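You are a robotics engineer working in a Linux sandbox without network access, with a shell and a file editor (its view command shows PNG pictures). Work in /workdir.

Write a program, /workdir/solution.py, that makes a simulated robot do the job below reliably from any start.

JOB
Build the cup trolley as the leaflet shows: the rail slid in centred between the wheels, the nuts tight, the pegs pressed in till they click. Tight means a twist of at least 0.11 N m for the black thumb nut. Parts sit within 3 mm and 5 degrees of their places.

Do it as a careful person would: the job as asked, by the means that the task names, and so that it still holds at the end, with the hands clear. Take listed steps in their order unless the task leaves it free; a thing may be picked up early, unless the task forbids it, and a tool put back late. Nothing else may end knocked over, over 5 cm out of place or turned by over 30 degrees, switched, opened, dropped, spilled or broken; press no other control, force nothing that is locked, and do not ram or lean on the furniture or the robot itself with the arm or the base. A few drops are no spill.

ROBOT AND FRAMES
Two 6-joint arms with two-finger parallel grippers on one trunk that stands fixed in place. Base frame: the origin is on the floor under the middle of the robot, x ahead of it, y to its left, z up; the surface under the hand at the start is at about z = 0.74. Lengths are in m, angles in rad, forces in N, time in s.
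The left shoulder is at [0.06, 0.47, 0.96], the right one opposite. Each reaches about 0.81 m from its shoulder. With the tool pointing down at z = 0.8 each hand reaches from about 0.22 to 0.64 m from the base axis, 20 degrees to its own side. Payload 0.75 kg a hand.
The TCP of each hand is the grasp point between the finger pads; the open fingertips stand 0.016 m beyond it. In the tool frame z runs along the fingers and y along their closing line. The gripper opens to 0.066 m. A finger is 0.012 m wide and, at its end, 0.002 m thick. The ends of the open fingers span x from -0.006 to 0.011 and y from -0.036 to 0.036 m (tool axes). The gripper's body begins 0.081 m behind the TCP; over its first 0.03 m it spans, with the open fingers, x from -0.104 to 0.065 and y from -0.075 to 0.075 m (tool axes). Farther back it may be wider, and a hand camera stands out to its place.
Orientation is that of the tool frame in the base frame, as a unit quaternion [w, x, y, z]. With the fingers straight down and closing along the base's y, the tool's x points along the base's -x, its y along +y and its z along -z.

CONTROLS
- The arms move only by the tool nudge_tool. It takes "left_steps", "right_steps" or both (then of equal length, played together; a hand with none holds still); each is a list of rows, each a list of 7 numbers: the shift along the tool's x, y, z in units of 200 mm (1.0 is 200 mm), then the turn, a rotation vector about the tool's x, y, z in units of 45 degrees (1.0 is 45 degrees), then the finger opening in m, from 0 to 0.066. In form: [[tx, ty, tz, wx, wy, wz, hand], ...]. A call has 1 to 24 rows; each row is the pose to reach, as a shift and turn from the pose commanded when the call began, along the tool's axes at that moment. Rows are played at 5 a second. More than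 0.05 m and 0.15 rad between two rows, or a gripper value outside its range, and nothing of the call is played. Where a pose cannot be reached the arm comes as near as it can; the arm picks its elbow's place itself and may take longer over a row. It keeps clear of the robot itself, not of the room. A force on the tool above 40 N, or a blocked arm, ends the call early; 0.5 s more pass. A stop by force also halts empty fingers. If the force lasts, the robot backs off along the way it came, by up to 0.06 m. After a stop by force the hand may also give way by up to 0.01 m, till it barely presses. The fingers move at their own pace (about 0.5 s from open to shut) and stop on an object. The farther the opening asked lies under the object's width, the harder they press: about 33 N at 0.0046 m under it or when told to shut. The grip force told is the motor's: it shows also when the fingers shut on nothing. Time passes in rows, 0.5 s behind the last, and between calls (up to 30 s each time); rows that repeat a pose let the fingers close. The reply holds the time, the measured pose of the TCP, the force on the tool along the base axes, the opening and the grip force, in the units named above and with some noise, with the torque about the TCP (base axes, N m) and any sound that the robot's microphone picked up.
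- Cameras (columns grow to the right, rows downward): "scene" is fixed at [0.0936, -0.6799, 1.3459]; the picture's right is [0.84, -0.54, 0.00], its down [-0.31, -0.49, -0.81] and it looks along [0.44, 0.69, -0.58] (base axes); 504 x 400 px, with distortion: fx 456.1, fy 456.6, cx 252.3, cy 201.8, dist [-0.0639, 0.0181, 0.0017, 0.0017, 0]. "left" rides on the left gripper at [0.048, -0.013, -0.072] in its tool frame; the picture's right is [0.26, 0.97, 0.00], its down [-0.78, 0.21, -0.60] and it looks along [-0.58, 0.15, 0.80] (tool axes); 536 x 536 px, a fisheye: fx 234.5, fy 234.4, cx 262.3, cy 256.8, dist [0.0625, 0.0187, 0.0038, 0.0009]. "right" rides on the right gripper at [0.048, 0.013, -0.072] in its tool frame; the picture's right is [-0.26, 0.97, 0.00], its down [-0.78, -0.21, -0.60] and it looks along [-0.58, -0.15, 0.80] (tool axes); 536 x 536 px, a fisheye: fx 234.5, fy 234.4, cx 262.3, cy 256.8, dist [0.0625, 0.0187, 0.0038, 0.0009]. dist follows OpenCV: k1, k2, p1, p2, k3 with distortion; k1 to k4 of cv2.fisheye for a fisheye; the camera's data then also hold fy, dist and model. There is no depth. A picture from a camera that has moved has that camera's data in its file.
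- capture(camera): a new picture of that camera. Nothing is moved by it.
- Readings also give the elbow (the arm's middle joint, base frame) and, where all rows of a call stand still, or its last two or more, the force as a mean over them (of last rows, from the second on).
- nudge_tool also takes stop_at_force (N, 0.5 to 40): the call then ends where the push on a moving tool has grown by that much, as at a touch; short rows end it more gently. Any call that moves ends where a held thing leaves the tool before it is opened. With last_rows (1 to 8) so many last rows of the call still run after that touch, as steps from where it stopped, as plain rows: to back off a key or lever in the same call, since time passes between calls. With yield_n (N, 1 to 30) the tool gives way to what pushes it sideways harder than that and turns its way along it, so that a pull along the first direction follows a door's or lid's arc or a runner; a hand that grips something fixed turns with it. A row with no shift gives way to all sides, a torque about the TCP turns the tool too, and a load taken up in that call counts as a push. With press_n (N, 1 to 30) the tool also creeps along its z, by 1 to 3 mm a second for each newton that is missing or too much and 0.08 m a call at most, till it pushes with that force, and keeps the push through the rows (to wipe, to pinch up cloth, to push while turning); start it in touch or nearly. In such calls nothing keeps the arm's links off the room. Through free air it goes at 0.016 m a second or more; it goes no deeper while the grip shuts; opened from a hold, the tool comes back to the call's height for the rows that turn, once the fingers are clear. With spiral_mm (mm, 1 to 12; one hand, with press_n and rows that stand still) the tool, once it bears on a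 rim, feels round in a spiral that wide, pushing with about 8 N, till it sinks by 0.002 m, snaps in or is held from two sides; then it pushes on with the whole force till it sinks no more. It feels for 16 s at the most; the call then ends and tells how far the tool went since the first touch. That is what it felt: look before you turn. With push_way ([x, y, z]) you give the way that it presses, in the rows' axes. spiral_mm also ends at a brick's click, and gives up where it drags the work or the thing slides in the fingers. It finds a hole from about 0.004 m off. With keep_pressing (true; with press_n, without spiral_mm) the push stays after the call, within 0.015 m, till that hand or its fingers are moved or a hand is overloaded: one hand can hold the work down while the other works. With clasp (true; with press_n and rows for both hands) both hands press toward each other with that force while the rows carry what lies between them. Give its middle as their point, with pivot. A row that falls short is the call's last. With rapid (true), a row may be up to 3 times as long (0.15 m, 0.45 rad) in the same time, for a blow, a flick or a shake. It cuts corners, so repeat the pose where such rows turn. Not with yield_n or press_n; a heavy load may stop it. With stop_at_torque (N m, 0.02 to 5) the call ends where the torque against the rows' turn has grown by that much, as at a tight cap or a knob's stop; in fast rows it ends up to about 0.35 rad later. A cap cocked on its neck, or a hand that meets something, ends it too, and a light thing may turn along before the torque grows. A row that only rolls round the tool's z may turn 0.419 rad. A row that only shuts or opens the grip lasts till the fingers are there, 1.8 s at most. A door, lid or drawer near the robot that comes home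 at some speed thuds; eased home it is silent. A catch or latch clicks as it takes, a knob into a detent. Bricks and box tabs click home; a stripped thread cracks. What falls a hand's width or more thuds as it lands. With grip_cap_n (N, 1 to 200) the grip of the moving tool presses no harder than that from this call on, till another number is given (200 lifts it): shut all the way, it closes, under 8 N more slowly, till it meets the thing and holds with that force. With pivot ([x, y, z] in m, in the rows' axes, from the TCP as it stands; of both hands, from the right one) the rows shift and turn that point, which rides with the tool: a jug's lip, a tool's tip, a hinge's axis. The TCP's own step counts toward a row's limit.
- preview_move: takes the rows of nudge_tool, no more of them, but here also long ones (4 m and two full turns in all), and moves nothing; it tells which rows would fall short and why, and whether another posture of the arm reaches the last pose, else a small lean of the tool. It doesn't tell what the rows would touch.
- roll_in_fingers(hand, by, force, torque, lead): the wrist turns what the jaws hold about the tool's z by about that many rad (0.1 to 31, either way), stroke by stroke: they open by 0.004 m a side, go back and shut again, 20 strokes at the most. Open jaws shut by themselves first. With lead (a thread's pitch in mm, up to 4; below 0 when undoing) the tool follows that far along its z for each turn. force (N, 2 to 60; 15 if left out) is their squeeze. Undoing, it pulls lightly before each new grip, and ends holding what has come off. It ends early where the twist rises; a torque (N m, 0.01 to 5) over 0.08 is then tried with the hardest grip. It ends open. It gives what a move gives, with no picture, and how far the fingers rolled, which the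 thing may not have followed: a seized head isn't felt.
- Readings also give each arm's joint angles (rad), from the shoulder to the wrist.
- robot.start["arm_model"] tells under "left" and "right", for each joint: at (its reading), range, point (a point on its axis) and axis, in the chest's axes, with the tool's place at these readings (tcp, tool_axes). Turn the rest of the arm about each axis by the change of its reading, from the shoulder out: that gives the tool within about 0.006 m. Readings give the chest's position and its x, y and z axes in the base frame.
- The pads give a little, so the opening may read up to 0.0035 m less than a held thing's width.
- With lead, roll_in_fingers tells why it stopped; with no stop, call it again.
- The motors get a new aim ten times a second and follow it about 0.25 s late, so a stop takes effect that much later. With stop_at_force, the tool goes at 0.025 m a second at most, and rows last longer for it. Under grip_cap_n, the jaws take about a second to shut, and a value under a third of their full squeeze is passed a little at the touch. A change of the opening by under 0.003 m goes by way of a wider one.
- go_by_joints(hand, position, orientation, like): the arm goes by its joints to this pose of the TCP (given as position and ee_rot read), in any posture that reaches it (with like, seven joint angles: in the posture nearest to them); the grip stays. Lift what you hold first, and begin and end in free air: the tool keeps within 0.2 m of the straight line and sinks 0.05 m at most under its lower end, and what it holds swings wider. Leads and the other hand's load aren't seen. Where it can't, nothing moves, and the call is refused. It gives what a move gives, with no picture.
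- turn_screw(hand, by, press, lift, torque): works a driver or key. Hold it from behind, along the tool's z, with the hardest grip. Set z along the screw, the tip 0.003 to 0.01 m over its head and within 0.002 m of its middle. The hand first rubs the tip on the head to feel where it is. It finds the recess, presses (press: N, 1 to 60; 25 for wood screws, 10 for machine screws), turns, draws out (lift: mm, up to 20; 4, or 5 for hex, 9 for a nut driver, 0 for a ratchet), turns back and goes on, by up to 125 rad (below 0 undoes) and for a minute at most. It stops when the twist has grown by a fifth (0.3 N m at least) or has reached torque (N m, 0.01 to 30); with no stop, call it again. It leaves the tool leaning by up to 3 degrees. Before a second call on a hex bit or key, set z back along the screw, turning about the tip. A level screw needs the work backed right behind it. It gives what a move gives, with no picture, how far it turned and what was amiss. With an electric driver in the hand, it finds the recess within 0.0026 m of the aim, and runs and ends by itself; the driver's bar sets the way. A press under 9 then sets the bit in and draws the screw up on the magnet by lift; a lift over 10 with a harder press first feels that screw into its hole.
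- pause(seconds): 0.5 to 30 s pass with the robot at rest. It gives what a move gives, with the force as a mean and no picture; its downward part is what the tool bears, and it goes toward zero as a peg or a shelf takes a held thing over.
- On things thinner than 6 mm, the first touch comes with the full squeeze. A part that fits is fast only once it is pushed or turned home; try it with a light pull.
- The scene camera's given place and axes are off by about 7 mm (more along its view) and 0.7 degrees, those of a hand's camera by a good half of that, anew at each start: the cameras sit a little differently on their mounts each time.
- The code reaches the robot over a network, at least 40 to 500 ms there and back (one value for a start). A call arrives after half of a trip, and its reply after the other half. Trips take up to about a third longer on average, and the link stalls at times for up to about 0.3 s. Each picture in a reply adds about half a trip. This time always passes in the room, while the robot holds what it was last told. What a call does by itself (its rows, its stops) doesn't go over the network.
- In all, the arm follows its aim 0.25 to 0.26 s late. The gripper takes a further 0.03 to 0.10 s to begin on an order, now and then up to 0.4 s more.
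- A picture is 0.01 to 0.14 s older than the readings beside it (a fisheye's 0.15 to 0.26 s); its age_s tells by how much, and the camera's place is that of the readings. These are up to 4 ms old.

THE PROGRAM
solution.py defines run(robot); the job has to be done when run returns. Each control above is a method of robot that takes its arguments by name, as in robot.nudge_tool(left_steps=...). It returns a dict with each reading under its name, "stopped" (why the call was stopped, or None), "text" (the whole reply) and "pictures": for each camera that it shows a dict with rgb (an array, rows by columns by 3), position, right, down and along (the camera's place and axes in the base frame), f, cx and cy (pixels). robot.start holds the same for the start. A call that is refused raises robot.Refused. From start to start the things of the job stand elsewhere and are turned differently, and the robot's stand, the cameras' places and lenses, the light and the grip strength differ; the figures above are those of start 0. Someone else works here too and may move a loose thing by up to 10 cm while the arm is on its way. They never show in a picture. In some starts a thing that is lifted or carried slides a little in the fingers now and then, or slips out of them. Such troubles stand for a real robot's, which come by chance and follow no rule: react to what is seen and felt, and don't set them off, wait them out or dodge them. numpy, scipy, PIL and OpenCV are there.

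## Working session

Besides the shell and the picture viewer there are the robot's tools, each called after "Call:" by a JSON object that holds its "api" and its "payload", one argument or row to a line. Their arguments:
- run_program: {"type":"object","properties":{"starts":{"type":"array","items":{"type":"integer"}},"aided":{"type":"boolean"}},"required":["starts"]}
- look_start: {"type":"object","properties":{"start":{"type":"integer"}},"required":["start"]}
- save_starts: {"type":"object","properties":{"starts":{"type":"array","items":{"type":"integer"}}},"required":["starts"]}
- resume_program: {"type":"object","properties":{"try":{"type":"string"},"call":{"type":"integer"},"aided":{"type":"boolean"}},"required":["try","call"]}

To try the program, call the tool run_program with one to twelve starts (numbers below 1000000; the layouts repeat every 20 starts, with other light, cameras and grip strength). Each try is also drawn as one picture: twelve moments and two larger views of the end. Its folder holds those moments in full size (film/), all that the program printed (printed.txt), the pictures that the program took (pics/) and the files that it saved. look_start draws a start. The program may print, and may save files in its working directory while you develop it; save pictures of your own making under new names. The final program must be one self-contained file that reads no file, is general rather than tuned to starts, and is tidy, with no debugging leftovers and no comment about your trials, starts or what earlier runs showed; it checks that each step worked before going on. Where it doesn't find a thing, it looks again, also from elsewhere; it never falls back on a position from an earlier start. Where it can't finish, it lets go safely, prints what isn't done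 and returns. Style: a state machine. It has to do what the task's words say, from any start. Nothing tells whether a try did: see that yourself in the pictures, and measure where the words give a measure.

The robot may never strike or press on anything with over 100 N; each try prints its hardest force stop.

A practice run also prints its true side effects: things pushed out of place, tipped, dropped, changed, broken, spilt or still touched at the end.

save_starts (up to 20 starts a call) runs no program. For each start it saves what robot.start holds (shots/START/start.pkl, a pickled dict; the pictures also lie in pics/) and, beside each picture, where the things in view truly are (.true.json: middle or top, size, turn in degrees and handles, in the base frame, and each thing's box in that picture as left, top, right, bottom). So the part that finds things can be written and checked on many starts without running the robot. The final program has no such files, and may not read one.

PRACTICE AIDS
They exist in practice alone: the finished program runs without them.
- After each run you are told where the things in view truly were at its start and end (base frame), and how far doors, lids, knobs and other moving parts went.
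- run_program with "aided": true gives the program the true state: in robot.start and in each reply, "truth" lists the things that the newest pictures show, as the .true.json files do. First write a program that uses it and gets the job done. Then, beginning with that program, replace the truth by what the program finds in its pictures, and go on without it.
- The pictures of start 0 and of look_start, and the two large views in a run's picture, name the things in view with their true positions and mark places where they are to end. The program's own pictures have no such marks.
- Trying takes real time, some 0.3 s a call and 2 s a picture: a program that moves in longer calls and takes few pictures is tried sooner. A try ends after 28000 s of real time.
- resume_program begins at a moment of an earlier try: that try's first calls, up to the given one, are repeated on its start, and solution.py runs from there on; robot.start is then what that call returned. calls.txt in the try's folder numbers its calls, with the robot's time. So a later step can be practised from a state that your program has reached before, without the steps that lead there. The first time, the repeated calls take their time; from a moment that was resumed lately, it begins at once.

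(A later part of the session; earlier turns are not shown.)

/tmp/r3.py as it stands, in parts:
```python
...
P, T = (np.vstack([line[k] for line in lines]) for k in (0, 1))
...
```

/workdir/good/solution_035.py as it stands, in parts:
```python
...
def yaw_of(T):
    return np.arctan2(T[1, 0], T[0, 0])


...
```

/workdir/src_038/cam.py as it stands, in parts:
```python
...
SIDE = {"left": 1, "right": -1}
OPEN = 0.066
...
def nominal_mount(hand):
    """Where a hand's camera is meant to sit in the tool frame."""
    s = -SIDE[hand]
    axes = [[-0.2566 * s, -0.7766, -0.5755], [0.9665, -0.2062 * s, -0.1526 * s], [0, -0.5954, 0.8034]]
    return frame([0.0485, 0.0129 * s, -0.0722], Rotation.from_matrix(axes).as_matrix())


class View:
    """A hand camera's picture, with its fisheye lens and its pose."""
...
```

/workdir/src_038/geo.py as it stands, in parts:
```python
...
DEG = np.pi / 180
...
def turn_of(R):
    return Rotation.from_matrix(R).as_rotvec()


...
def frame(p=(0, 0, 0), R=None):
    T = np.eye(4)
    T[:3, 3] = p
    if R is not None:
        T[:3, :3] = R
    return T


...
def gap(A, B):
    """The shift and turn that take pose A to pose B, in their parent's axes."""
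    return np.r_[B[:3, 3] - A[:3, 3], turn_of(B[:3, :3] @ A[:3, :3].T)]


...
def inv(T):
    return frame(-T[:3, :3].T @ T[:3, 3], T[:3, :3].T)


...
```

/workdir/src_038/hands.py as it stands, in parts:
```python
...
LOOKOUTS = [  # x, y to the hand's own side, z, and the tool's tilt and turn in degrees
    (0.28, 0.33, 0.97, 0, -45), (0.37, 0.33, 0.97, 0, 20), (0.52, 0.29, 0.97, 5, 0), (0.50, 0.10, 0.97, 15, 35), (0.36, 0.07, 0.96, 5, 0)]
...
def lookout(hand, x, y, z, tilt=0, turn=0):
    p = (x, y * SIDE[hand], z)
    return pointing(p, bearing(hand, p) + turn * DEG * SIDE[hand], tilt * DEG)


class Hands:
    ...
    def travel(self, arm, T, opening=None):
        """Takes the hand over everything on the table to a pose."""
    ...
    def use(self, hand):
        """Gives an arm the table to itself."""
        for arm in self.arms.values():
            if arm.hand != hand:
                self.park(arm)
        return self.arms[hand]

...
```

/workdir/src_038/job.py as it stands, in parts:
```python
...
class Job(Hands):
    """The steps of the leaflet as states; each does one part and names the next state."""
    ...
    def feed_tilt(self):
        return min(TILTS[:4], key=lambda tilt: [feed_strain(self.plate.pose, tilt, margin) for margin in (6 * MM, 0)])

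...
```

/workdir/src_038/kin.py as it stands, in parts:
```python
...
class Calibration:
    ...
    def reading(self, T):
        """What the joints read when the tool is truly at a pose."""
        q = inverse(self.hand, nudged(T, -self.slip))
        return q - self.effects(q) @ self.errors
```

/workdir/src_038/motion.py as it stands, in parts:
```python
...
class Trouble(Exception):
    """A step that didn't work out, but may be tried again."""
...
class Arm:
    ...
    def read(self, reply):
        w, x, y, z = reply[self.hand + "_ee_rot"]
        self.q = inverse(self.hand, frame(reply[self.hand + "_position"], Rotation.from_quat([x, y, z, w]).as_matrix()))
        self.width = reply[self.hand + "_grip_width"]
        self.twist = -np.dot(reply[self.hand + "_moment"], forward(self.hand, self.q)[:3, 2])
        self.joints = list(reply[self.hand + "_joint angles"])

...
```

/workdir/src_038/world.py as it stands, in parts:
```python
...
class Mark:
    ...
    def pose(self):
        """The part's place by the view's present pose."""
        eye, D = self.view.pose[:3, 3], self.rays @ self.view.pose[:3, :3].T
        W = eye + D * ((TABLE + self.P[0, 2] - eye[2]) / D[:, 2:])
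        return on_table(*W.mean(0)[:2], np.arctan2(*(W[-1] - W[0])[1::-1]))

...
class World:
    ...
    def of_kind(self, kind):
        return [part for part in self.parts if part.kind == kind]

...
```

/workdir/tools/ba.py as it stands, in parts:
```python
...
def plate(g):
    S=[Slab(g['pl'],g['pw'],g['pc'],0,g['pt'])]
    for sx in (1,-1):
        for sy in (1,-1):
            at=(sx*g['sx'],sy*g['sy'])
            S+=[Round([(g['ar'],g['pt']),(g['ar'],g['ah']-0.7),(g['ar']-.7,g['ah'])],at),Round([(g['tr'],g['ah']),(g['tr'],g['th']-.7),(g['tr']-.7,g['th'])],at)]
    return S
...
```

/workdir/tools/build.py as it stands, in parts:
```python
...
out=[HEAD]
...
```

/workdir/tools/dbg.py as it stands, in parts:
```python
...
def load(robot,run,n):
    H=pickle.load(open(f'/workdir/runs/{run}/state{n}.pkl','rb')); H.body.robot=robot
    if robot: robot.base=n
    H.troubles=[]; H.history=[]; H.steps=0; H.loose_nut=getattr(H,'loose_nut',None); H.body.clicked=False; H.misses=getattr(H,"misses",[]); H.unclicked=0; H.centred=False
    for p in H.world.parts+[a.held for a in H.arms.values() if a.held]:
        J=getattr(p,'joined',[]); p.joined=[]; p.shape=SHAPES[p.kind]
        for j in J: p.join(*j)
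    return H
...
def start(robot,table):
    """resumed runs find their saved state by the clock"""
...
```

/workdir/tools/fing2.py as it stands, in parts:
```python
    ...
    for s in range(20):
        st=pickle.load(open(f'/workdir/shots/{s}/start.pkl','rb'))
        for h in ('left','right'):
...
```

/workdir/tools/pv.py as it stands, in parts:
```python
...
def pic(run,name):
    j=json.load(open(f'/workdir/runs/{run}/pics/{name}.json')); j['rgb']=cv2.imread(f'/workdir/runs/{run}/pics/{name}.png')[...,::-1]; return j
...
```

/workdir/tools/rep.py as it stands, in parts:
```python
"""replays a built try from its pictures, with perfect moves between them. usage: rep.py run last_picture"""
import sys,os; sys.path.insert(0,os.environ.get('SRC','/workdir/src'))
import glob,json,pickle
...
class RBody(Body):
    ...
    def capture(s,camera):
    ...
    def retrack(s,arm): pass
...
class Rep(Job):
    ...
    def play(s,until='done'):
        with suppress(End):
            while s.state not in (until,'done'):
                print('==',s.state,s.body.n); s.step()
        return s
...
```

```bash
cd /workdir; export PYTHONPATH=$PYTHONPATH:/workdir/tools OMP_NUM_THREADS=1 OPENBLAS_NUM_THREADS=1; cat > /tmp/p3.py <<'EOF'
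from pv import *
np.set_printoptions(linewidth=200,suppress=True,precision=2)
for s in [159,179,165,148,155,151]+list(range(20)):
    S=pickle.load(open(f'/workdir/shots/{s}/start.pkl','rb')); out=[]
    for h in SIDE:
        w,x,y,z=S[h+'_ee_rot']; T=frame(S[h+'_position'],Rotation.from_quat([x,y,z,w]).as_matrix())
        out.append(gap(nominal_mount(h),inv(T)@View(S['pictures'][h]).pose)*np.repeat((1e3,1/DEG),3))
    print(s,*out)
S=pickle.load(open(f'/workdir/shots/159/start.pkl','rb')); a=np.asarray(S['pictures']['right']['rgb']).astype(int); b=pic('038_start159','000_right')['rgb'].astype(int); print(np.abs(a-b).mean())
EOF
python3 /tmp/p3.py
```

```text
159 [ 0.2  -0.02 -0.22 -0.13 -0.06  0.06] [-3.88 -1.19  4.53  0.   -0.07  0.08]
179 [ 0.04  0.17 -0.47 -0.15 -0.04  0.03] [-0.45 -0.28  0.48  0.03 -0.13 -0.06]
165 [ 0.01 -0.17 -0.34 -0.11 -0.1  -0.11] [-1.05 -0.14  0.3  -0.1  -0.05 -0.17]
148 [-0.3  -0.22 -0.28 -0.09 -0.08  0.02] [-0.07  0.22  0.18  0.   -0.02 -0.09]
155 [-0.44 -0.32 -0.58 -0.13 -0.02 -0.05] [-0.09  0.42 -0.12 -0.   -0.01 -0.07]
151 [ 0.13 -0.07 -0.35  0.   -0.13  0.08] [-2.45 -0.71  2.46 -0.06 -0.1   0.01]
0 [ 0.06 -0.16 -0.69  0.02  0.   -0.03] [-0.77  0.42 -0.02  0.21  0.01 -0.09]
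1 [-1.43  0.16  0.92  0.14 -0.04  0.07] [-0.3   0.18  0.35  0.22 -0.06 -0.01]
2 [ 0.01 -0.37 -0.35 -0.06 -0.13 -0.02] [-0.58  0.01  0.28 -0.06 -0.18 -0.  ]
3 [-0.14 -0.27 -0.65 -0.07 -0.07 -0.05] [-0.39  0.12 -0.12  0.15 -0.14 -0.04]
4 [-0.44  0.13 -0.45 -0.01 -0.13 -0.05] [ 0.21 -0.28  0.19  0.14 -0.   -0.02]
5 [ 0.31  0.19 -0.51 -0.13 -0.03  0.04] [-0.65 -0.18  0.18  0.08 -0.01  0.06]
6 [-0.32 -0.17 -0.55  0.01 -0.12  0.01] [-0.19  0.26  0.31  0.06 -0.03 -0.09]
7 [-0.37  0.08 -0.43 -0.11 -0.13  0.03] [ 0.79  0.08  0.46 -0.06 -0.19  0.02]
8 [-0.22 -0.13 -0.38  0.06 -0.16  0.12] [-2.14 -0.53  2.11  0.18 -0.1  -0.04]
9 [-0.32 -0.12 -0.52 -0.13 -0.02 -0.06] [ 0.75  0.28  0.36 -0.01 -0.04 -0.1 ]
10 [-0.15  0.17 -0.27 -0.   -0.1  -0.07] [-0.55 -0.39  0.03  0.11 -0.05 -0.04]
11 [ 0.23 -0.07 -0.35 -0.11 -0.07  0.05] [-0.59 -0.28  0.38  0.02 -0.1   0.01]
12 [-0.46 -0.17 -0.25  0.02 -0.14  0.09] [ 0.04  0.21 -0.11  0.12 -0.02  0.09]
13 [-0.02  0.02 -0.4  -0.08 -0.06  0.15] [-0.02  0.41  0.23 -0.   -0.04 -0.01]
14 [-0.06  0.23 -0.74 -0.1  -0.04  0.07] [-0.7  -0.34 -0.1   0.01 -0.08 -0.01]
15 [-0.59  0.68 -0.57 -0.04 -0.07 -0.  ] [-0.15 -0.69  0.04 -0.04 -0.05 -0.01]
16 [-0.36 -0.12 -0.32 -0.04 -0.13  0.01] [ 0.02  0.62  0.18  0.04 -0.09  0.01]
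17 [-0.06  0.57 -0.56 -0.16  0.05  0.08] [-0.28 -0.93  0.21 -0.12 -0.03 -0.03]
18 [-0.14  0.03 -0.55 -0.07 -0.04  0.09] [-0.9  -0.48  0.07 -0.05 -0.04  0.07]
19 [-0.47  0.18 -0.43 -0.07 -0.09  0.1 ] [ 0.13 -0.14  0.11  0.08 -0.06  0.05]
0.0
```

```bash
cd /workdir; cat > solution.py <<'EOF'
import sys; sys.path.insert(0,'/workdir/src')
from job import *
np.set_printoptions(linewidth=200,suppress=True,precision=2)
def run(robot):
    H=Job(robot); arm=H.use('right'); H.body.retrack(arm)
    for place in LOOKOUTS[:3]:
        H.travel(arm,lookout('right',*place),OPEN); before=H.body.reply
        for k in range(2):
            S=robot.capture(camera='right'); h='right'
            if k==0 and place is LOOKOUTS[0]: print(list(S.keys()),S['text'][:600])
            for R in (before,S):
                if h+'_ee_rot' not in R: continue
                w,x,y,z=R[h+'_ee_rot']; T=frame(R[h+'_position'],Rotation.from_quat([x,y,z,w]).as_matrix())
                print(gap(np.eye(4),inv(T@nominal_mount(h))@View(S['pictures'][h]).pose)*np.repeat((1e3,1/DEG),3),end=' ')
            print()
EOF
```

```text
(no output)
```

Call:
{"api": "run_program", "payload": {
  "starts": [159,179],
  "aided": true
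}}

```text
start 159: the program ran to its end; ended at 16 s after 11 calls; force stops 0; side effects: none; picture: runs/040_start159/film.png
truly, at the start (base frame, m): black axle plate middle [0.514, -0.02, 0.768], turned -131.0 degrees; aluminium spacer middle [0.383, -0.004, 0.744], turned 16.0 degrees; white rail wheel middle [0.45, -0.165, 0.748], turned -74.0 degrees; aluminium spacer middle [0.237, 0.028, 0.744], turned 14.0 degrees; white rail wheel middle [0.407, -0.228, 0.748], turned 104.0 degrees; aluminium spacer middle [0.348, -0.097, 0.744], turned -56.0 degrees; white rail wheel middle [0.544, -0.265, 0.748], turned -61.0 degrees; aluminium spacer middle [0.578, -0.161, 0.744], turned 90.0 degrees; white rail wheel middle [0.52, -0.178, 0.748], turned -83.0 degrees; slotted aluminium rail middle [0.303, -0.223, 0.75], turned 89.0 degrees; blue trolley deck middle [0.504, 0.198, 0.752], turned 93.0 degrees; cork cup pad middle [0.269, -0.057, 0.748], turned 149.0 degrees; black thumb nut middle [0.287, 0.124, 0.747], turned -72.0 degrees; black thumb nut middle [0.353, 0.106, 0.747], turned -52.0 degrees; black thumb nut middle [0.286, 0.08, 0.747], turned -123.0 degrees; black thumb nut middle [0.338, -0.033, 0.747], turned -68.0 degrees
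truly, at the end (base frame, m): black axle plate middle [0.514, -0.02, 0.768], turned -131.0 degrees; aluminium spacer middle [0.383, -0.004, 0.744], turned 16.0 degrees; white rail wheel middle [0.45, -0.165, 0.748], turned -74.0 degrees; aluminium spacer middle [0.237, 0.028, 0.744], turned 14.0 degrees; white rail wheel middle [0.407, -0.228, 0.748], turned 104.0 degrees; aluminium spacer middle [0.348, -0.097, 0.744], turned -56.0 degrees; white rail wheel middle [0.544, -0.265, 0.748], turned -61.0 degrees; aluminium spacer middle [0.578, -0.161, 0.744], turned 90.0 degrees; white rail wheel middle [0.52, -0.178, 0.748], turned -83.0 degrees; slotted aluminium rail middle [0.303, -0.223, 0.75], turned 89.0 degrees; blue trolley deck middle [0.504, 0.198, 0.752], turned 93.0 degrees; cork cup pad middle [0.269, -0.057, 0.748], turned 149.0 degrees; black thumb nut middle [0.287, 0.124, 0.747], turned -72.0 degrees; black thumb nut middle [0.353, 0.106, 0.747], turned -52.0 degrees; black thumb nut middle [0.286, 0.08, 0.747], turned -123.0 degrees; black thumb nut middle [0.338, -0.033, 0.747], turned -68.0 degrees
['stopped', 'text', 'taken', 'truth', 'pictures'] taken
[-0.69  0.04  5.65 -0.13 -0.09  0.  ] 
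[-0.69  0.04  5.65 -0.13 -0.09  0.01] 
[-0.22  0.4   5.74 -0.19 -0.    0.08] 
[-0.22  0.4   5.74 -0.2  -0.    0.08] 
[-0.49  0.28  5.95 -0.21 -0.01  0.05] 
[-0.49  0.28  5.95 -0.22 -0.01  0.05]

start 179: the program ran to its end; ended at 14 s after 11 calls; force stops 0; side effects: none; picture: runs/040_start179/film.png
truly, at the start (base frame, m): black axle plate middle [0.514, -0.02, 0.768], turned -131.0 degrees; aluminium spacer middle [0.383, -0.004, 0.744], turned 16.0 degrees; white rail wheel middle [0.45, -0.165, 0.748], turned -74.0 degrees; aluminium spacer middle [0.237, 0.028, 0.744], turned 14.0 degrees; white rail wheel middle [0.407, -0.228, 0.748], turned 104.0 degrees; aluminium spacer middle [0.348, -0.097, 0.744], turned -56.0 degrees; white rail wheel middle [0.544, -0.265, 0.748], turned -61.0 degrees; aluminium spacer middle [0.578, -0.161, 0.744], turned 91.0 degrees; white rail wheel middle [0.52, -0.177, 0.748], turned -83.0 degrees; slotted aluminium rail middle [0.303, -0.223, 0.75], turned 89.0 degrees; blue trolley deck middle [0.504, 0.198, 0.752], turned 93.0 degrees; cork cup pad middle [0.269, -0.057, 0.748], turned 149.0 degrees; black thumb nut middle [0.286, 0.124, 0.747], turned -72.0 degrees; black thumb nut middle [0.353, 0.106, 0.747], turned -52.0 degrees; black thumb nut middle [0.286, 0.08, 0.747], turned -123.0 degrees; black thumb nut middle [0.338, -0.033, 0.747], turned -68.0 degrees
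truly, at the end (base frame, m): black axle plate middle [0.514, -0.02, 0.768], turned -131.0 degrees; aluminium spacer middle [0.383, -0.004, 0.744], turned 16.0 degrees; white rail wheel middle [0.45, -0.165, 0.748], turned -74.0 degrees; aluminium spacer middle [0.237, 0.028, 0.744], turned 14.0 degrees; white rail wheel middle [0.407, -0.228, 0.748], turned 104.0 degrees; aluminium spacer middle [0.348, -0.097, 0.744], turned -56.0 degrees; white rail wheel middle [0.544, -0.265, 0.748], turned -61.0 degrees; aluminium spacer middle [0.578, -0.161, 0.744], turned 91.0 degrees; white rail wheel middle [0.52, -0.177, 0.748], turned -83.0 degrees; slotted aluminium rail middle [0.303, -0.223, 0.75], turned 89.0 degrees; blue trolley deck middle [0.504, 0.198, 0.752], turned 93.0 degrees; cork cup pad middle [0.269, -0.057, 0.748], turned 149.0 degrees; black thumb nut middle [0.286, 0.124, 0.747], turned -72.0 degrees; black thumb nut middle [0.353, 0.106, 0.747], turned -52.0 degrees; black thumb nut middle [0.286, 0.08, 0.747], turned -123.0 degrees; black thumb nut middle [0.338, -0.033, 0.747], turned -68.0 degrees
['stopped', 'text', 'taken', 'truth', 'pictures'] taken
[-0.78 -0.24  0.1  -0.16  0.1   0.02] 
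[-0.78 -0.24  0.1  -0.16  0.1   0.02] 
[-0.31  0.49  0.46 -0.09  0.07  0.02] 
[-0.19  0.56  0.51 -0.11  0.08  0.03] 
[-0.74  0.32  0.79 -0.05  0.05 -0.  ] 
[-0.74  0.32  0.79 -0.06  0.05 -0.  ]
```

```bash
cd /workdir; cp good/solution_035.py solution.py; export PYTHONPATH=$PYTHONPATH:/workdir/tools OMP_NUM_THREADS=1 OPENBLAS_NUM_THREADS=1; cat > /tmp/r1.py <<'EOF'
from rep import *
H=Rep('038_start165',540,False); s0=H.step
def step():
    s0()
    if H.plate: print('    plate',H.plate.xy*1e3,round(yaw_of(H.plate.pose)/DEG),'station',H.station[:2,3]*1e3,round(yaw_of(H.station)/DEG))
H.step=step; H.play()
pickle.dump((H.world,H.ground,H.station,H.way),open('/tmp/165.pkl','wb'))
EOF
cat > /tmp/r2.py <<'EOF'
from rep import *
H=Rep('038_start148',252,False); s0=H.step
def step():
    s0()
    if H.plate: print('    plate',H.plate.xy*1e3,round(yaw_of(H.plate.pose)/DEG),'station',H.station[:2,3]*1e3,round(yaw_of(H.station)/DEG))
H.step=step; H.play('rail')
pickle.dump((H.world,H.ground,H.station,H.way,H.body.N),open('/tmp/148.pkl','wb'))
EOF
(SRC=/workdir/src_038 python3 /tmp/r1.py > /tmp/r1.txt 2>&1 &); SRC=/workdir/src_038 python3 /tmp/r2.py > /tmp/r2.txt 2>&1; sleep 25; grep -v -E "^   (at|sunk|down|peg|seat|press)" /tmp/r1.txt | paste - - - | cut -c1-220; echo;  grep -v -E "^   (at|sunk|down|peg|seat|press)" /tmp/r2.txt | paste - - - | cut -c1-220
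```

```text
== survey 0	    plate [503.8 -38.3] 132 station [370. -60.] 110	== set_plate 30
    plate [503.8 -38.3] 132 station [370. -60.] 110	== clear 30	 take spacer [345.2 -66.2] right spacer cost 0.0
    plate [503.7 -38.5] 132 station [370. -60.] 110	== set_plate 45	 take plate [503.7 -38.5] left plate cost 1.9
    plate [372.8 -58. ] 111 station [370. -60.] 110	== set_plate 57	    plate [372.8 -58. ] 111 station [372.8 -58. ] 111
== spacers 57	 take spacer [270.8 -77.6] right spacer cost 2.6	    plate [373.5 -57.6] 111 station [372.8 -58. ] 111
== spacers 77	 take spacer [374.  45.] left spacer cost 3.1	    plate [374.6 -58.5] 110 station [372.8 -58. ] 111
== spacers 98	 take spacer [ 259.7 -280.1] right spacer cost 2.6	    plate [375.9 -58.3] 110 station [372.8 -58. ] 111
== spacers 120	 take spacer [ 401.7 -219.6] right spacer cost 2.6	    plate [376.6 -58.9] 110 station [372.8 -58. ] 111
== spacers 141	    plate [376.6 -58.9] 110 station [372.8 -58. ] 111	== wheels 141
 take wheel [ 416.2 -273.8] right wheel cost 0.0	    plate [376.9 -58.8] 110 station [372.8 -58. ] 111	== wheels 158
 take wheel [ 570.1 -312.3] right wheel cost 0.6	OUT OF STEP right [382.8   0.3 828.2] ['184_right', '192_right', '194_right']	

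== survey 0	    plate [483.6 -93.8] 90 station [340. -80.] 120	== set_plate 30
    plate [483.6 -93.8] 90 station [340. -80.] 120	== clear 30	 take nut [354.1 -21.4] right nut cost 0.0
    plate [484.  -93.7] 90 station [340. -80.] 120	== set_plate 45	    plate [484.  -93.7] 90 station [340. -80.] 120
== clear 45	 take pad [335.8 -92.4] right pad cost 0.0	    plate [484.  -93.4] 90 station [340. -80.] 120
== set_plate 58	 take plate [484.  -93.4] right plate cost 0.6	    plate [342.1 -81.5] 119 station [340. -80.] 120
== set_plate 69	    plate [342.1 -81.5] 119 station [342.1 -81.5] 119	== spacers 69
 take spacer [ 298.8 -163.5] right spacer cost 2.6	    plate [342.6 -80.8] 119 station [342.1 -81.5] 119	== spacers 89
 take spacer [ 579.7 -279.8] right spacer cost 2.6	spacers: the spacer isn't where it was	    plate [342.5 -80.9] 119 station [342.1 -81.5] 119
== recover 91	    plate [342.5 -80.9] 119 station [342.1 -81.5] 119	== survey 91
    plate [341.9 -81. ] 119 station [342.1 -81.5] 119	== set_plate 118	    plate [341.9 -81. ] 119 station [341.9 -81. ] 119
== spacers 118	 take spacer [ 572.8 -352.1] right spacer cost 2.6	    plate [342.2 -80.2] 119 station [341.9 -81. ] 119
== spacers 137	 take spacer [448.   14.4] right spacer cost 4.7	    plate [342.4 -80.4] 119 station [341.9 -81. ] 119
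== spacers 154	 take spacer [562.8 -97. ] right spacer cost 4.8	    plate [342.5 -79.7] 119 station [341.9 -81. ] 119
== spacers 174	    plate [342.5 -79.7] 119 station [341.9 -81. ] 119	== wheels 174
 take wheel [ 473.6 -318. ] right wheel cost 0.0	    plate [342.9 -79.6] 119 station [341.9 -81. ] 119	== wheels 190
 take wheel [ 535.3 -360.9] right wheel cost 0.0	    plate [342.6 -79.2] 119 station [341.9 -81. ] 119	== wheels 207
 take wheel [ 574.8 -176.4] right wheel cost 0.6	    plate [342.5 -79.7] 119 station [341.9 -81. ] 119	== wheels 222
 take wheel [ 678.2 -165.1] right wheel cost 9.3	    plate [341.2 -80.1] 119 station [341.9 -81. ] 119	== wheels 244
    plate [341.2 -80.1] 119 station [341.9 -81. ] 119		
```

```bash
cd /workdir; export PYTHONPATH=$PYTHONPATH:/workdir/tools OMP_NUM_THREADS=1 OPENBLAS_NUM_THREADS=1; cat > /tmp/r3.py <<'EOF'
from rep import *
H=Rep('038_start148',286,True); W,G,st,way,N=pickle.load(open('/tmp/148.pkl','rb'))
H.world=H.body.world=W; H.ground,H.station,H.way,H.body.N=G,st,way,N; H.plate=W.of_kind('plate')[0]; H.state='rail'
for h,a in H.arms.items(): a.calibration=W.arms[h]; a.q=a.calibration.reading(lookout(h,0.28,0.42,0.98))
l0=H.body.lift; once=[]
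def lift(arm,*a):
    l0(arm,*a)
    if not once: once.append(1); arm.width=0; raise Trouble('slipped')
H.body.lift=lift
for k in range(8):
    try: print('==',H.state); H.step()
    except End: break
    print([(p.pose[:3,3]*1e3,turn_of(p.pose[:3,:3])/DEG) for p in W.of_kind('rail')],H.plate.xy*1e3,yaw_of(H.plate.pose)/DEG,H.feed_tilt()/DEG)
    if H.state=='rail' and k: pickle.dump((W,H.ground,H.station,H.way),open('/tmp/148b.pkl','wb'))
EOF
SRC=/workdir/src_038 python3 /tmp/r3.py 2>&1 | cut -c1-200; grep -h "^ take" runs/03[134]_*/log.txt | grep -v "take plate" | awk '{for(i=1;i<=NF;i++) if($i=="cost") print $(i+1),$0}' | sort -rn | head -12
```

```text
== rail
 take rail [ 340.4 -296.1] right rail cost 0.7
  L 247_right miss [-0.5  1.   0.3] tool [ 319.8 -326.4  797.9] slip [-0.6  0.8 -1.2] [('rail', 0.94, array([ 340.7, -295.2]))]
   at [-0. -0. -0.]
  L 250_right miss [ 0.4  0.2 -1.2] tool [ 321.1 -328.4  757. ] slip [-0.   0.1 -1.7] [('rail', 0.83, array([ 341.2, -296.5]))]
rail: slipped
[] [341.3 -80.2] 118.97636567215314 0.0
== recover
[] [341.3 -80.2] 118.97636567215314 0.0
== search
  L 257_right miss [0.5 2.8 0.5] tool [ 355.9 -356.2  892.2] slip [-0.1 -0.8  0. ] [('plate', 0.8, array([342.2, -79.5]))]
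  L 259_right miss [ 0.8  0.4 -1.5] tool [ 293.4 -254.7  888.8] slip [-0.1  0.1  0.3] [('plate', 0.76, array([341.8, -79.6]))]
  L 261_right miss [-0.1  1.   1.9] tool [ 264.2 -343.3  891.8] slip [-0.4 -0.4  0.2] [('plate', 0.98, array([341.6, -79.6]))]
   hunt rail 0.81 [-195.7  102.3    1.9] [-17.    9.7 -59.9]
[(array([ 343.8, -300.4,  741.9]), array([-17. ,  -9.6,  57.2]))] [341.6 -79.6] 118.17164509583814 0.0
== rail
rail: no way to bring the rail
[(array([ 343.8, -300.4,  741.9]), array([-17. ,  -9.6,  57.2]))] [341.6 -79.6] 118.17164509583814 0.0
== recover
[(array([ 343.8, -300.4,  741.9]), array([-17. ,  -9.6,  57.2]))] [341.6 -79.6] 118.17164509583814 0.0
== survey
   peg 1.00
   peg 0.96
   peg 0.93
[(array([ 343.5, -300.9,  741.9]), array([-17. ,  -9.6,  57.3]))] [341.7 -80. ] 118.8930830752428 0.0
== set_plate
[(array([ 343.5, -300.9,  741.9]), array([-17. ,  -9.6,  57.3]))] [341.7 -80. ] 118.8930830752428 0.0
== spacers
[(array([ 343.5, -300.9,  741.9]), array([-17. ,  -9.6,  57.3]))] [341.7 -80. ] 118.8930830752428 0.0
18.1  take wheel [ 529.5 -262.2] right cost 18.1 tilt 43 head -94
16.7  take wheel [667.1 -81.8] right cost 16.7 tilt 48 head -2
16.3  take wheel [665.3 -81.2] right cost 16.3 tilt 48 head 3
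10.8  take spacer [ 408.6 -238.2] right cost 10.8 tilt 31 head 82
10.6  take nut [286.1  78.8] left cost 10.6 tilt 0 head 48
10.2  take spacer [ 641.3 -405.7] right cost 10.2 tilt 31 head -31
10.0  take nut [445.4 103.6] right cost 10.0 tilt 37 head 9
9.7  take spacer [599.5  50.5] left cost 9.7 tilt 31 head -6
9.6  take spacer [598.5  50.4] left cost 9.6 tilt 31 head 7
9.5  take spacer [615.5 -72.7] right cost 9.5 tilt 31 head -3
9.4  take wheel [ 678.  -165.8] right cost 9.4 tilt 37 head 7
9.2  take spacer [616.9 -72.8] right cost 9.2 tilt 31 head 7
```

```bash
cd /workdir; ls; wc -l src/*.py
```

```text
__pycache__
det.py
good
hand.py
lib.py
maps
mem.log
mock
pics
runs
shots
solution.py
src
src_035
src_038
src_ctx10
src_ctx11
src_ctx4
src_ctx6
src_ctx7
src_ctx8
src_ctx9
start0
tools
v
vis.py
   157 src/cam.py
   127 src/det.py
   235 src/geo.py
   228 src/hands.py
   617 src/job.py
    81 src/kin.py
    36 src/kit.py
   202 src/motion.py
   274 src/plan.py
   215 src/survey.py
   234 src/world.py
  2406 total
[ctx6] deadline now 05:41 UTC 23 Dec
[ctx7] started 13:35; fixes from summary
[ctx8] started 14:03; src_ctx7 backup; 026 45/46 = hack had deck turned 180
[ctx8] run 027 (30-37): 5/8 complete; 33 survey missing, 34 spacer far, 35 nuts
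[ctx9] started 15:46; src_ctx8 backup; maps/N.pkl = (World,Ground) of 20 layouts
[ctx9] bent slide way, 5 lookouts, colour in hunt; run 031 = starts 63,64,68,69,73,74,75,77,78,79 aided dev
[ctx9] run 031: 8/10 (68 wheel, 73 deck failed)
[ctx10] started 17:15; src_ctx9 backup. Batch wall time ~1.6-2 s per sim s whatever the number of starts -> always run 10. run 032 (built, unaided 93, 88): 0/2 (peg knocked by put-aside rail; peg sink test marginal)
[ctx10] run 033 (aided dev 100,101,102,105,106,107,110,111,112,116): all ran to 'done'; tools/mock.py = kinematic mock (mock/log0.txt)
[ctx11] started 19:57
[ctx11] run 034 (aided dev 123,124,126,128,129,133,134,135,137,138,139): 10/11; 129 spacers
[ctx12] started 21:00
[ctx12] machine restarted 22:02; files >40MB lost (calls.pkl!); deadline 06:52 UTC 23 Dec
[ctx12] run 035 BUILT unaided 140,141,142,144,145,147,149,150,152,156: 10/10 printed built, no side effects (141 wheel slipped out, recovered; 145 missed spacer once) -> good/solution_035.py, src_035
[ctx13] started 00:11; trunk limit in planner
[ctx13] chest in strain; run 038 BUILT unaided 143,146,148,151,153,154,155,157,158,159,165,179
[ctx13] run 038: 9/12 (148 rail slipped->no way; 159 missed plate x8; 165 force stops at nut x8 52N); 151 pad retry, 155 plate not where put
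[ctx13] told camera mount is shifted along its axis in some starts (159: 6mm) -> learn it in snap. tools/rep.py run last = offline replay from pics
```

```bash
cd /workdir; cat src/motion.py
```

```text
from survey import *


# ---------------------------------------------------------------- moving the arms

GIVE = 1e-3 * np.array([3, 5.6, 2.3, 8, 4.5, 70])  # of each joint, in rad for a N m
LAGS = 1e-3 * np.array([  # of each joint, turning forward and backward: unloaded, and by the lean of upper arm, forearm and hand
    [(-2.2, 0, 0, 0), (-8.2, 8.7, 7.3, 3.7), (-2.5, 0, 1.6, -1.1), (-1.5, 0, 0, 0), (-1.6, 0, 0, 4.5), (-2.7, 0, 0, 0)],
    [(2.7, 0, 0, 0), (10.1, 29, 17.5, 5.1), (8.1, 0, 3.9, -1.6), (1.7, 0, 0, 0), (3.9, 0, 0, 6.2), (1.5, 0, 0, 0)]])
LOADS = {"rail": 0.8e-3, "deck": 2.4e-3}


class Trouble(Exception):
    """A step that didn't work out, but may be tried again."""


def line(A, B, step=0.03, turn=0.12):
    """Poses on the straight way from A to B, without A."""
    d = gap(A, B)
    n = int(max(1, np.ceil(norm(d[:3]) / step), np.ceil(norm(d[3:]) / turn)))
    return [nudged(A, d * k / n) for k in range(1, n + 1)]


def twisted(poses, point, angle):
    """The same poses, turned to and fro about the upright through a point."""
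    swings = angle * np.sin(np.linspace(0, np.pi * max(1, round(len(poses) / 4)), len(poses) + 1)[1:])
    return [frame(point) @ frame(R=rot_z(swing)) @ frame(-point) @ T for T, swing in zip(poses, swings)]


def wiggled(T, radius):
    """Poses that lead the fingertips, from the wrist, round a widening spiral about a pose and back to it."""
    sizes, back = np.r_[np.linspace(0.25, 1, 13), np.ones(6), 0.6, 0.3, 0] * radius / HAND, frame((0, 0, -HAND))
    return [T @ back @ frame(R=spin((size * np.cos(k), size * np.sin(k), 0))) @ inv(back) for k, size in enumerate(sizes)]


class Arm:
    """One arm: what it reads, what it was last told, and what it holds."""

    def __init__(self, hand, calibration, reply):
        self.hand, self.calibration = hand, calibration
        self.read(reply)
        self.aim, self.exact, self.opening = self.q.copy(), False, OPEN
        self.learnt = np.zeros((2, 6))
        self.held, self.grip, self.grasp = None, None, None

    def read(self, reply):
        w, x, y, z = reply[self.hand + "_ee_rot"]
        self.q = inverse(self.hand, frame(reply[self.hand + "_position"], Rotation.from_quat([x, y, z, w]).as_matrix()))
        self.width = reply[self.hand + "_grip_width"]
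        self.twist = -np.dot(reply[self.hand + "_moment"], forward(self.hand, self.q)[:3, 2])
        self.joints = list(reply[self.hand + "_joint angles"])

    @property
    def tool(self):
        return self.calibration.tool(self.q)

    def reaches(self, T):
        q = self.calibration.reading(T)
        return np.abs(q - np.clip(q, *LIMITS)).max() < 0.5 * DEG

    def lags(self, q):
        """How far each joint reads from its command while it turns forward, and backward."""
        leans = np.sin([np.pi / 2, q[1] + 0.2, q[1] + q[2], q[1] + q[2] + q[4]])
        levers = np.array([norm(UPPER_ARM) * leans[1], 0]) + FOREARM * leans[2]
        lags = LAGS @ leans + self.learnt
        lags[:, 1:3] += LOADS.get(self.held and self.held.kind, 0) * np.array([[5, 2], [10, 6]]) * levers
        ahead, back = lags
        return (ahead + back) / 2 + np.outer((-0.5, 0.5), np.maximum(back - ahead, 2e-3))

    def commands(self, readings):
        """Joint commands that lead through these readings in spite of friction, and each joint's last way."""
        last, way, out = self.q.copy(), np.zeros(6), []
        for q in readings:
            moving = np.abs(q - last) > 7e-4
            way[moving], last[moving] = np.sign(q - last)[moving], q[moving]
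            ahead, back = self.lags(q)
            out.append(last - (ahead + back) / 2 - way * (ahead - back) / 2)
        return out, way

    def learn(self, q, way):
        """Corrects the lags by how far the joints came to rest from a reading that was meant."""
        miss = np.clip(self.q - q, -0.006, 0.006)
        self.learnt += 0.1 * miss * np.array([way > 0, way < 0])

    def rows(self, commands):
        """The rows of nudge_tool for joint commands."""
        back = inv(forward(self.hand, self.aim))
        steps = [back @ forward(self.hand, command) for command in commands]
        return [[float(v) for v in np.r_[T[:3, 3] / 0.2, turn_of(T[:3, :3]) / (45 * DEG), self.opening]] for T in steps]


class Body:
    """The robot: both arms and their cameras."""

    def __init__(self, robot, world):
        self.robot, self.world = robot, world
        self.arms = {hand: Arm(hand, world.arms[hand], robot.start) for hand in SIDE}
        self.reply, self.clicked = None, False

    def call(self, control, **arguments):
        try:
            self.reply = getattr(self.robot, control)(**arguments)
        except self.robot.Refused as refusal:
            raise Trouble(f"a move was refused ({refusal})")
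        heard = " ".join(text for text in self.reply["text"].splitlines() if text.startswith("heard"))
        self.clicked |= "snap" in heard or "click" in heard
        if heard:  # dev
            print("  ", heard)  # dev
        for arm in self.arms.values():
            arm.read(self.reply)
        return self.reply

    def lose_track(self, arm):
        """After a call that moved the command by itself, that is taken to lie where the arm rests."""
        arm.aim, arm.exact = arm.q - arm.lags(arm.q).mean(0), False

    def retrack(self, arm):
        """Sets the command to a known pose near the present one; needs free air."""
        if not arm.exact:
            aim = arm.q - arm.lags(arm.q).mean(0)
            T = forward(arm.hand, aim)
            x, y, z, w = Rotation.from_matrix(T[:3, :3]).as_quat().tolist()
            self.call("go_by_joints", hand=arm.hand, position=T[:3, 3].tolist(), orientation=[w, x, y, z], like=arm.joints)
            arm.aim, arm.exact = aim, True

    def send(self, arm, commands, **options):
        """Plays joint commands; steps that are too long for a row are split."""
        fine, ahead = [arm.aim], list(np.clip(commands, *LIMITS))
        while ahead:
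            d = gap(forward(arm.hand, fine[-1]), forward(arm.hand, ahead[0]))
            if norm(d[:3]) > 0.047 or norm(d[3:]) > 0.142 or np.abs(ahead[0] - fine[-1]).max() > 0.3:
                ahead.insert(0, (fine[-1] + ahead[0]) / 2)
            else:
                fine.append(ahead.pop(0))
        for k in range(1, len(fine), 24):
            batch = fine[k:k + 24]
            self.call("nudge_tool", **{arm.hand + "_steps": arm.rows(batch)}, **options)
            arm.aim = batch[-1]
            if self.reply["stopped"]:
                self.lose_track(arm)
                if "left the tool" in self.reply["stopped"] and arm.held:
                    raise Trouble(f"the {arm.held.kind} slipped out of the fingers")
                return False
        return True

    def press(self, arm, poses, forces):
        """Leads the tool through true poses while it pushes straight down with a force, or one for each."""
        readings = [arm.calibration.reading(T) for T in poses]
        per_newton = -GIVE * jacobian(arm.hand, readings[-1])[2]
        commands = list(arm.commands(readings)[0] + np.outer(forces, per_newton))
        return self.send(arm, commands + commands[-1:])

    def follow(self, arm, poses, rest=2, free=True, **options):
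        """Leads the tool through true poses, and leaves the joints without strain so that they don't creep."""
        readings = [arm.calibration.reading(T) for T in poses]
        commands, way = arm.commands(readings)
        last = readings[-1]
        done = self.send(arm, commands + commands[-1:] * rest + [last - arm.lags(last).mean(0)] * (rest > 0), **options)
        if done and free and np.abs(arm.q - last).max() > 0.04:
            print("   lost track", (arm.q - last) / MM)  # dev
            self.lose_track(arm)
        elif done and free and rest:
            arm.learn(last, way)
        return done

    def go(self, arm, T, step=0.03, **options):
        if not arm.reaches(T):
            raise Trouble("the hand doesn't reach so far")
        return self.follow(arm, line(arm.tool, T, step), **options)

    def lift(self, arm, height, step=0.012):
        self.follow(arm, line(arm.tool, raised(arm.tool, height), step))

    def reach(self, arm, T, within=0.8 * MM, height=2 * MM, tries=2):
        """Corrects the tool's place till the readings agree with a pose."""
        for _ in range(tries):
            miss = gap(arm.tool, T)
            if norm(miss[:2]) < within and abs(miss[2]) < height and norm(miss[3:]) < 0.8 * DEG:
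                break
            self.go(arm, T)

    def roll(self, arm, angle, step=0.4, rest=2, **options):
        """Turns the last joint alone to an angle."""
        turns = np.linspace(0, angle - arm.aim[5], int(abs(angle - arm.aim[5]) / step) + 2)[1:]
        rows = [[0, 0, 0, 0, 0, float(turn / (45 * DEG)), arm.opening] for turn in turns]
        self.call("nudge_tool", **{arm.hand + "_steps": rows + rows[-1:] * rest}, **options)
        arm.aim = np.r_[arm.aim[:5], angle]
        if self.reply["stopped"]:
            self.lose_track(arm)

    def grip(self, arm, opening, rows=1, **options):
        arm.opening = float(np.clip(opening, 0, OPEN))
        return self.send(arm, [arm.aim] * rows, **options)

    def snap(self, arm):
        """A picture from the hand's camera, placed by the arm's calibration."""
        view = View(self.robot.capture(camera=arm.hand)["pictures"][arm.hand])
        view.hand, view.slip, view.opening = arm.hand, np.zeros(6), arm.width
        arm.q = view.q = inverse(arm.hand, view.pose @ inv(nominal_mount(arm.hand)))
        view.mask_hand(arm.calibration.mount, arm.width)
        self.world.locate(view)
        return view
```

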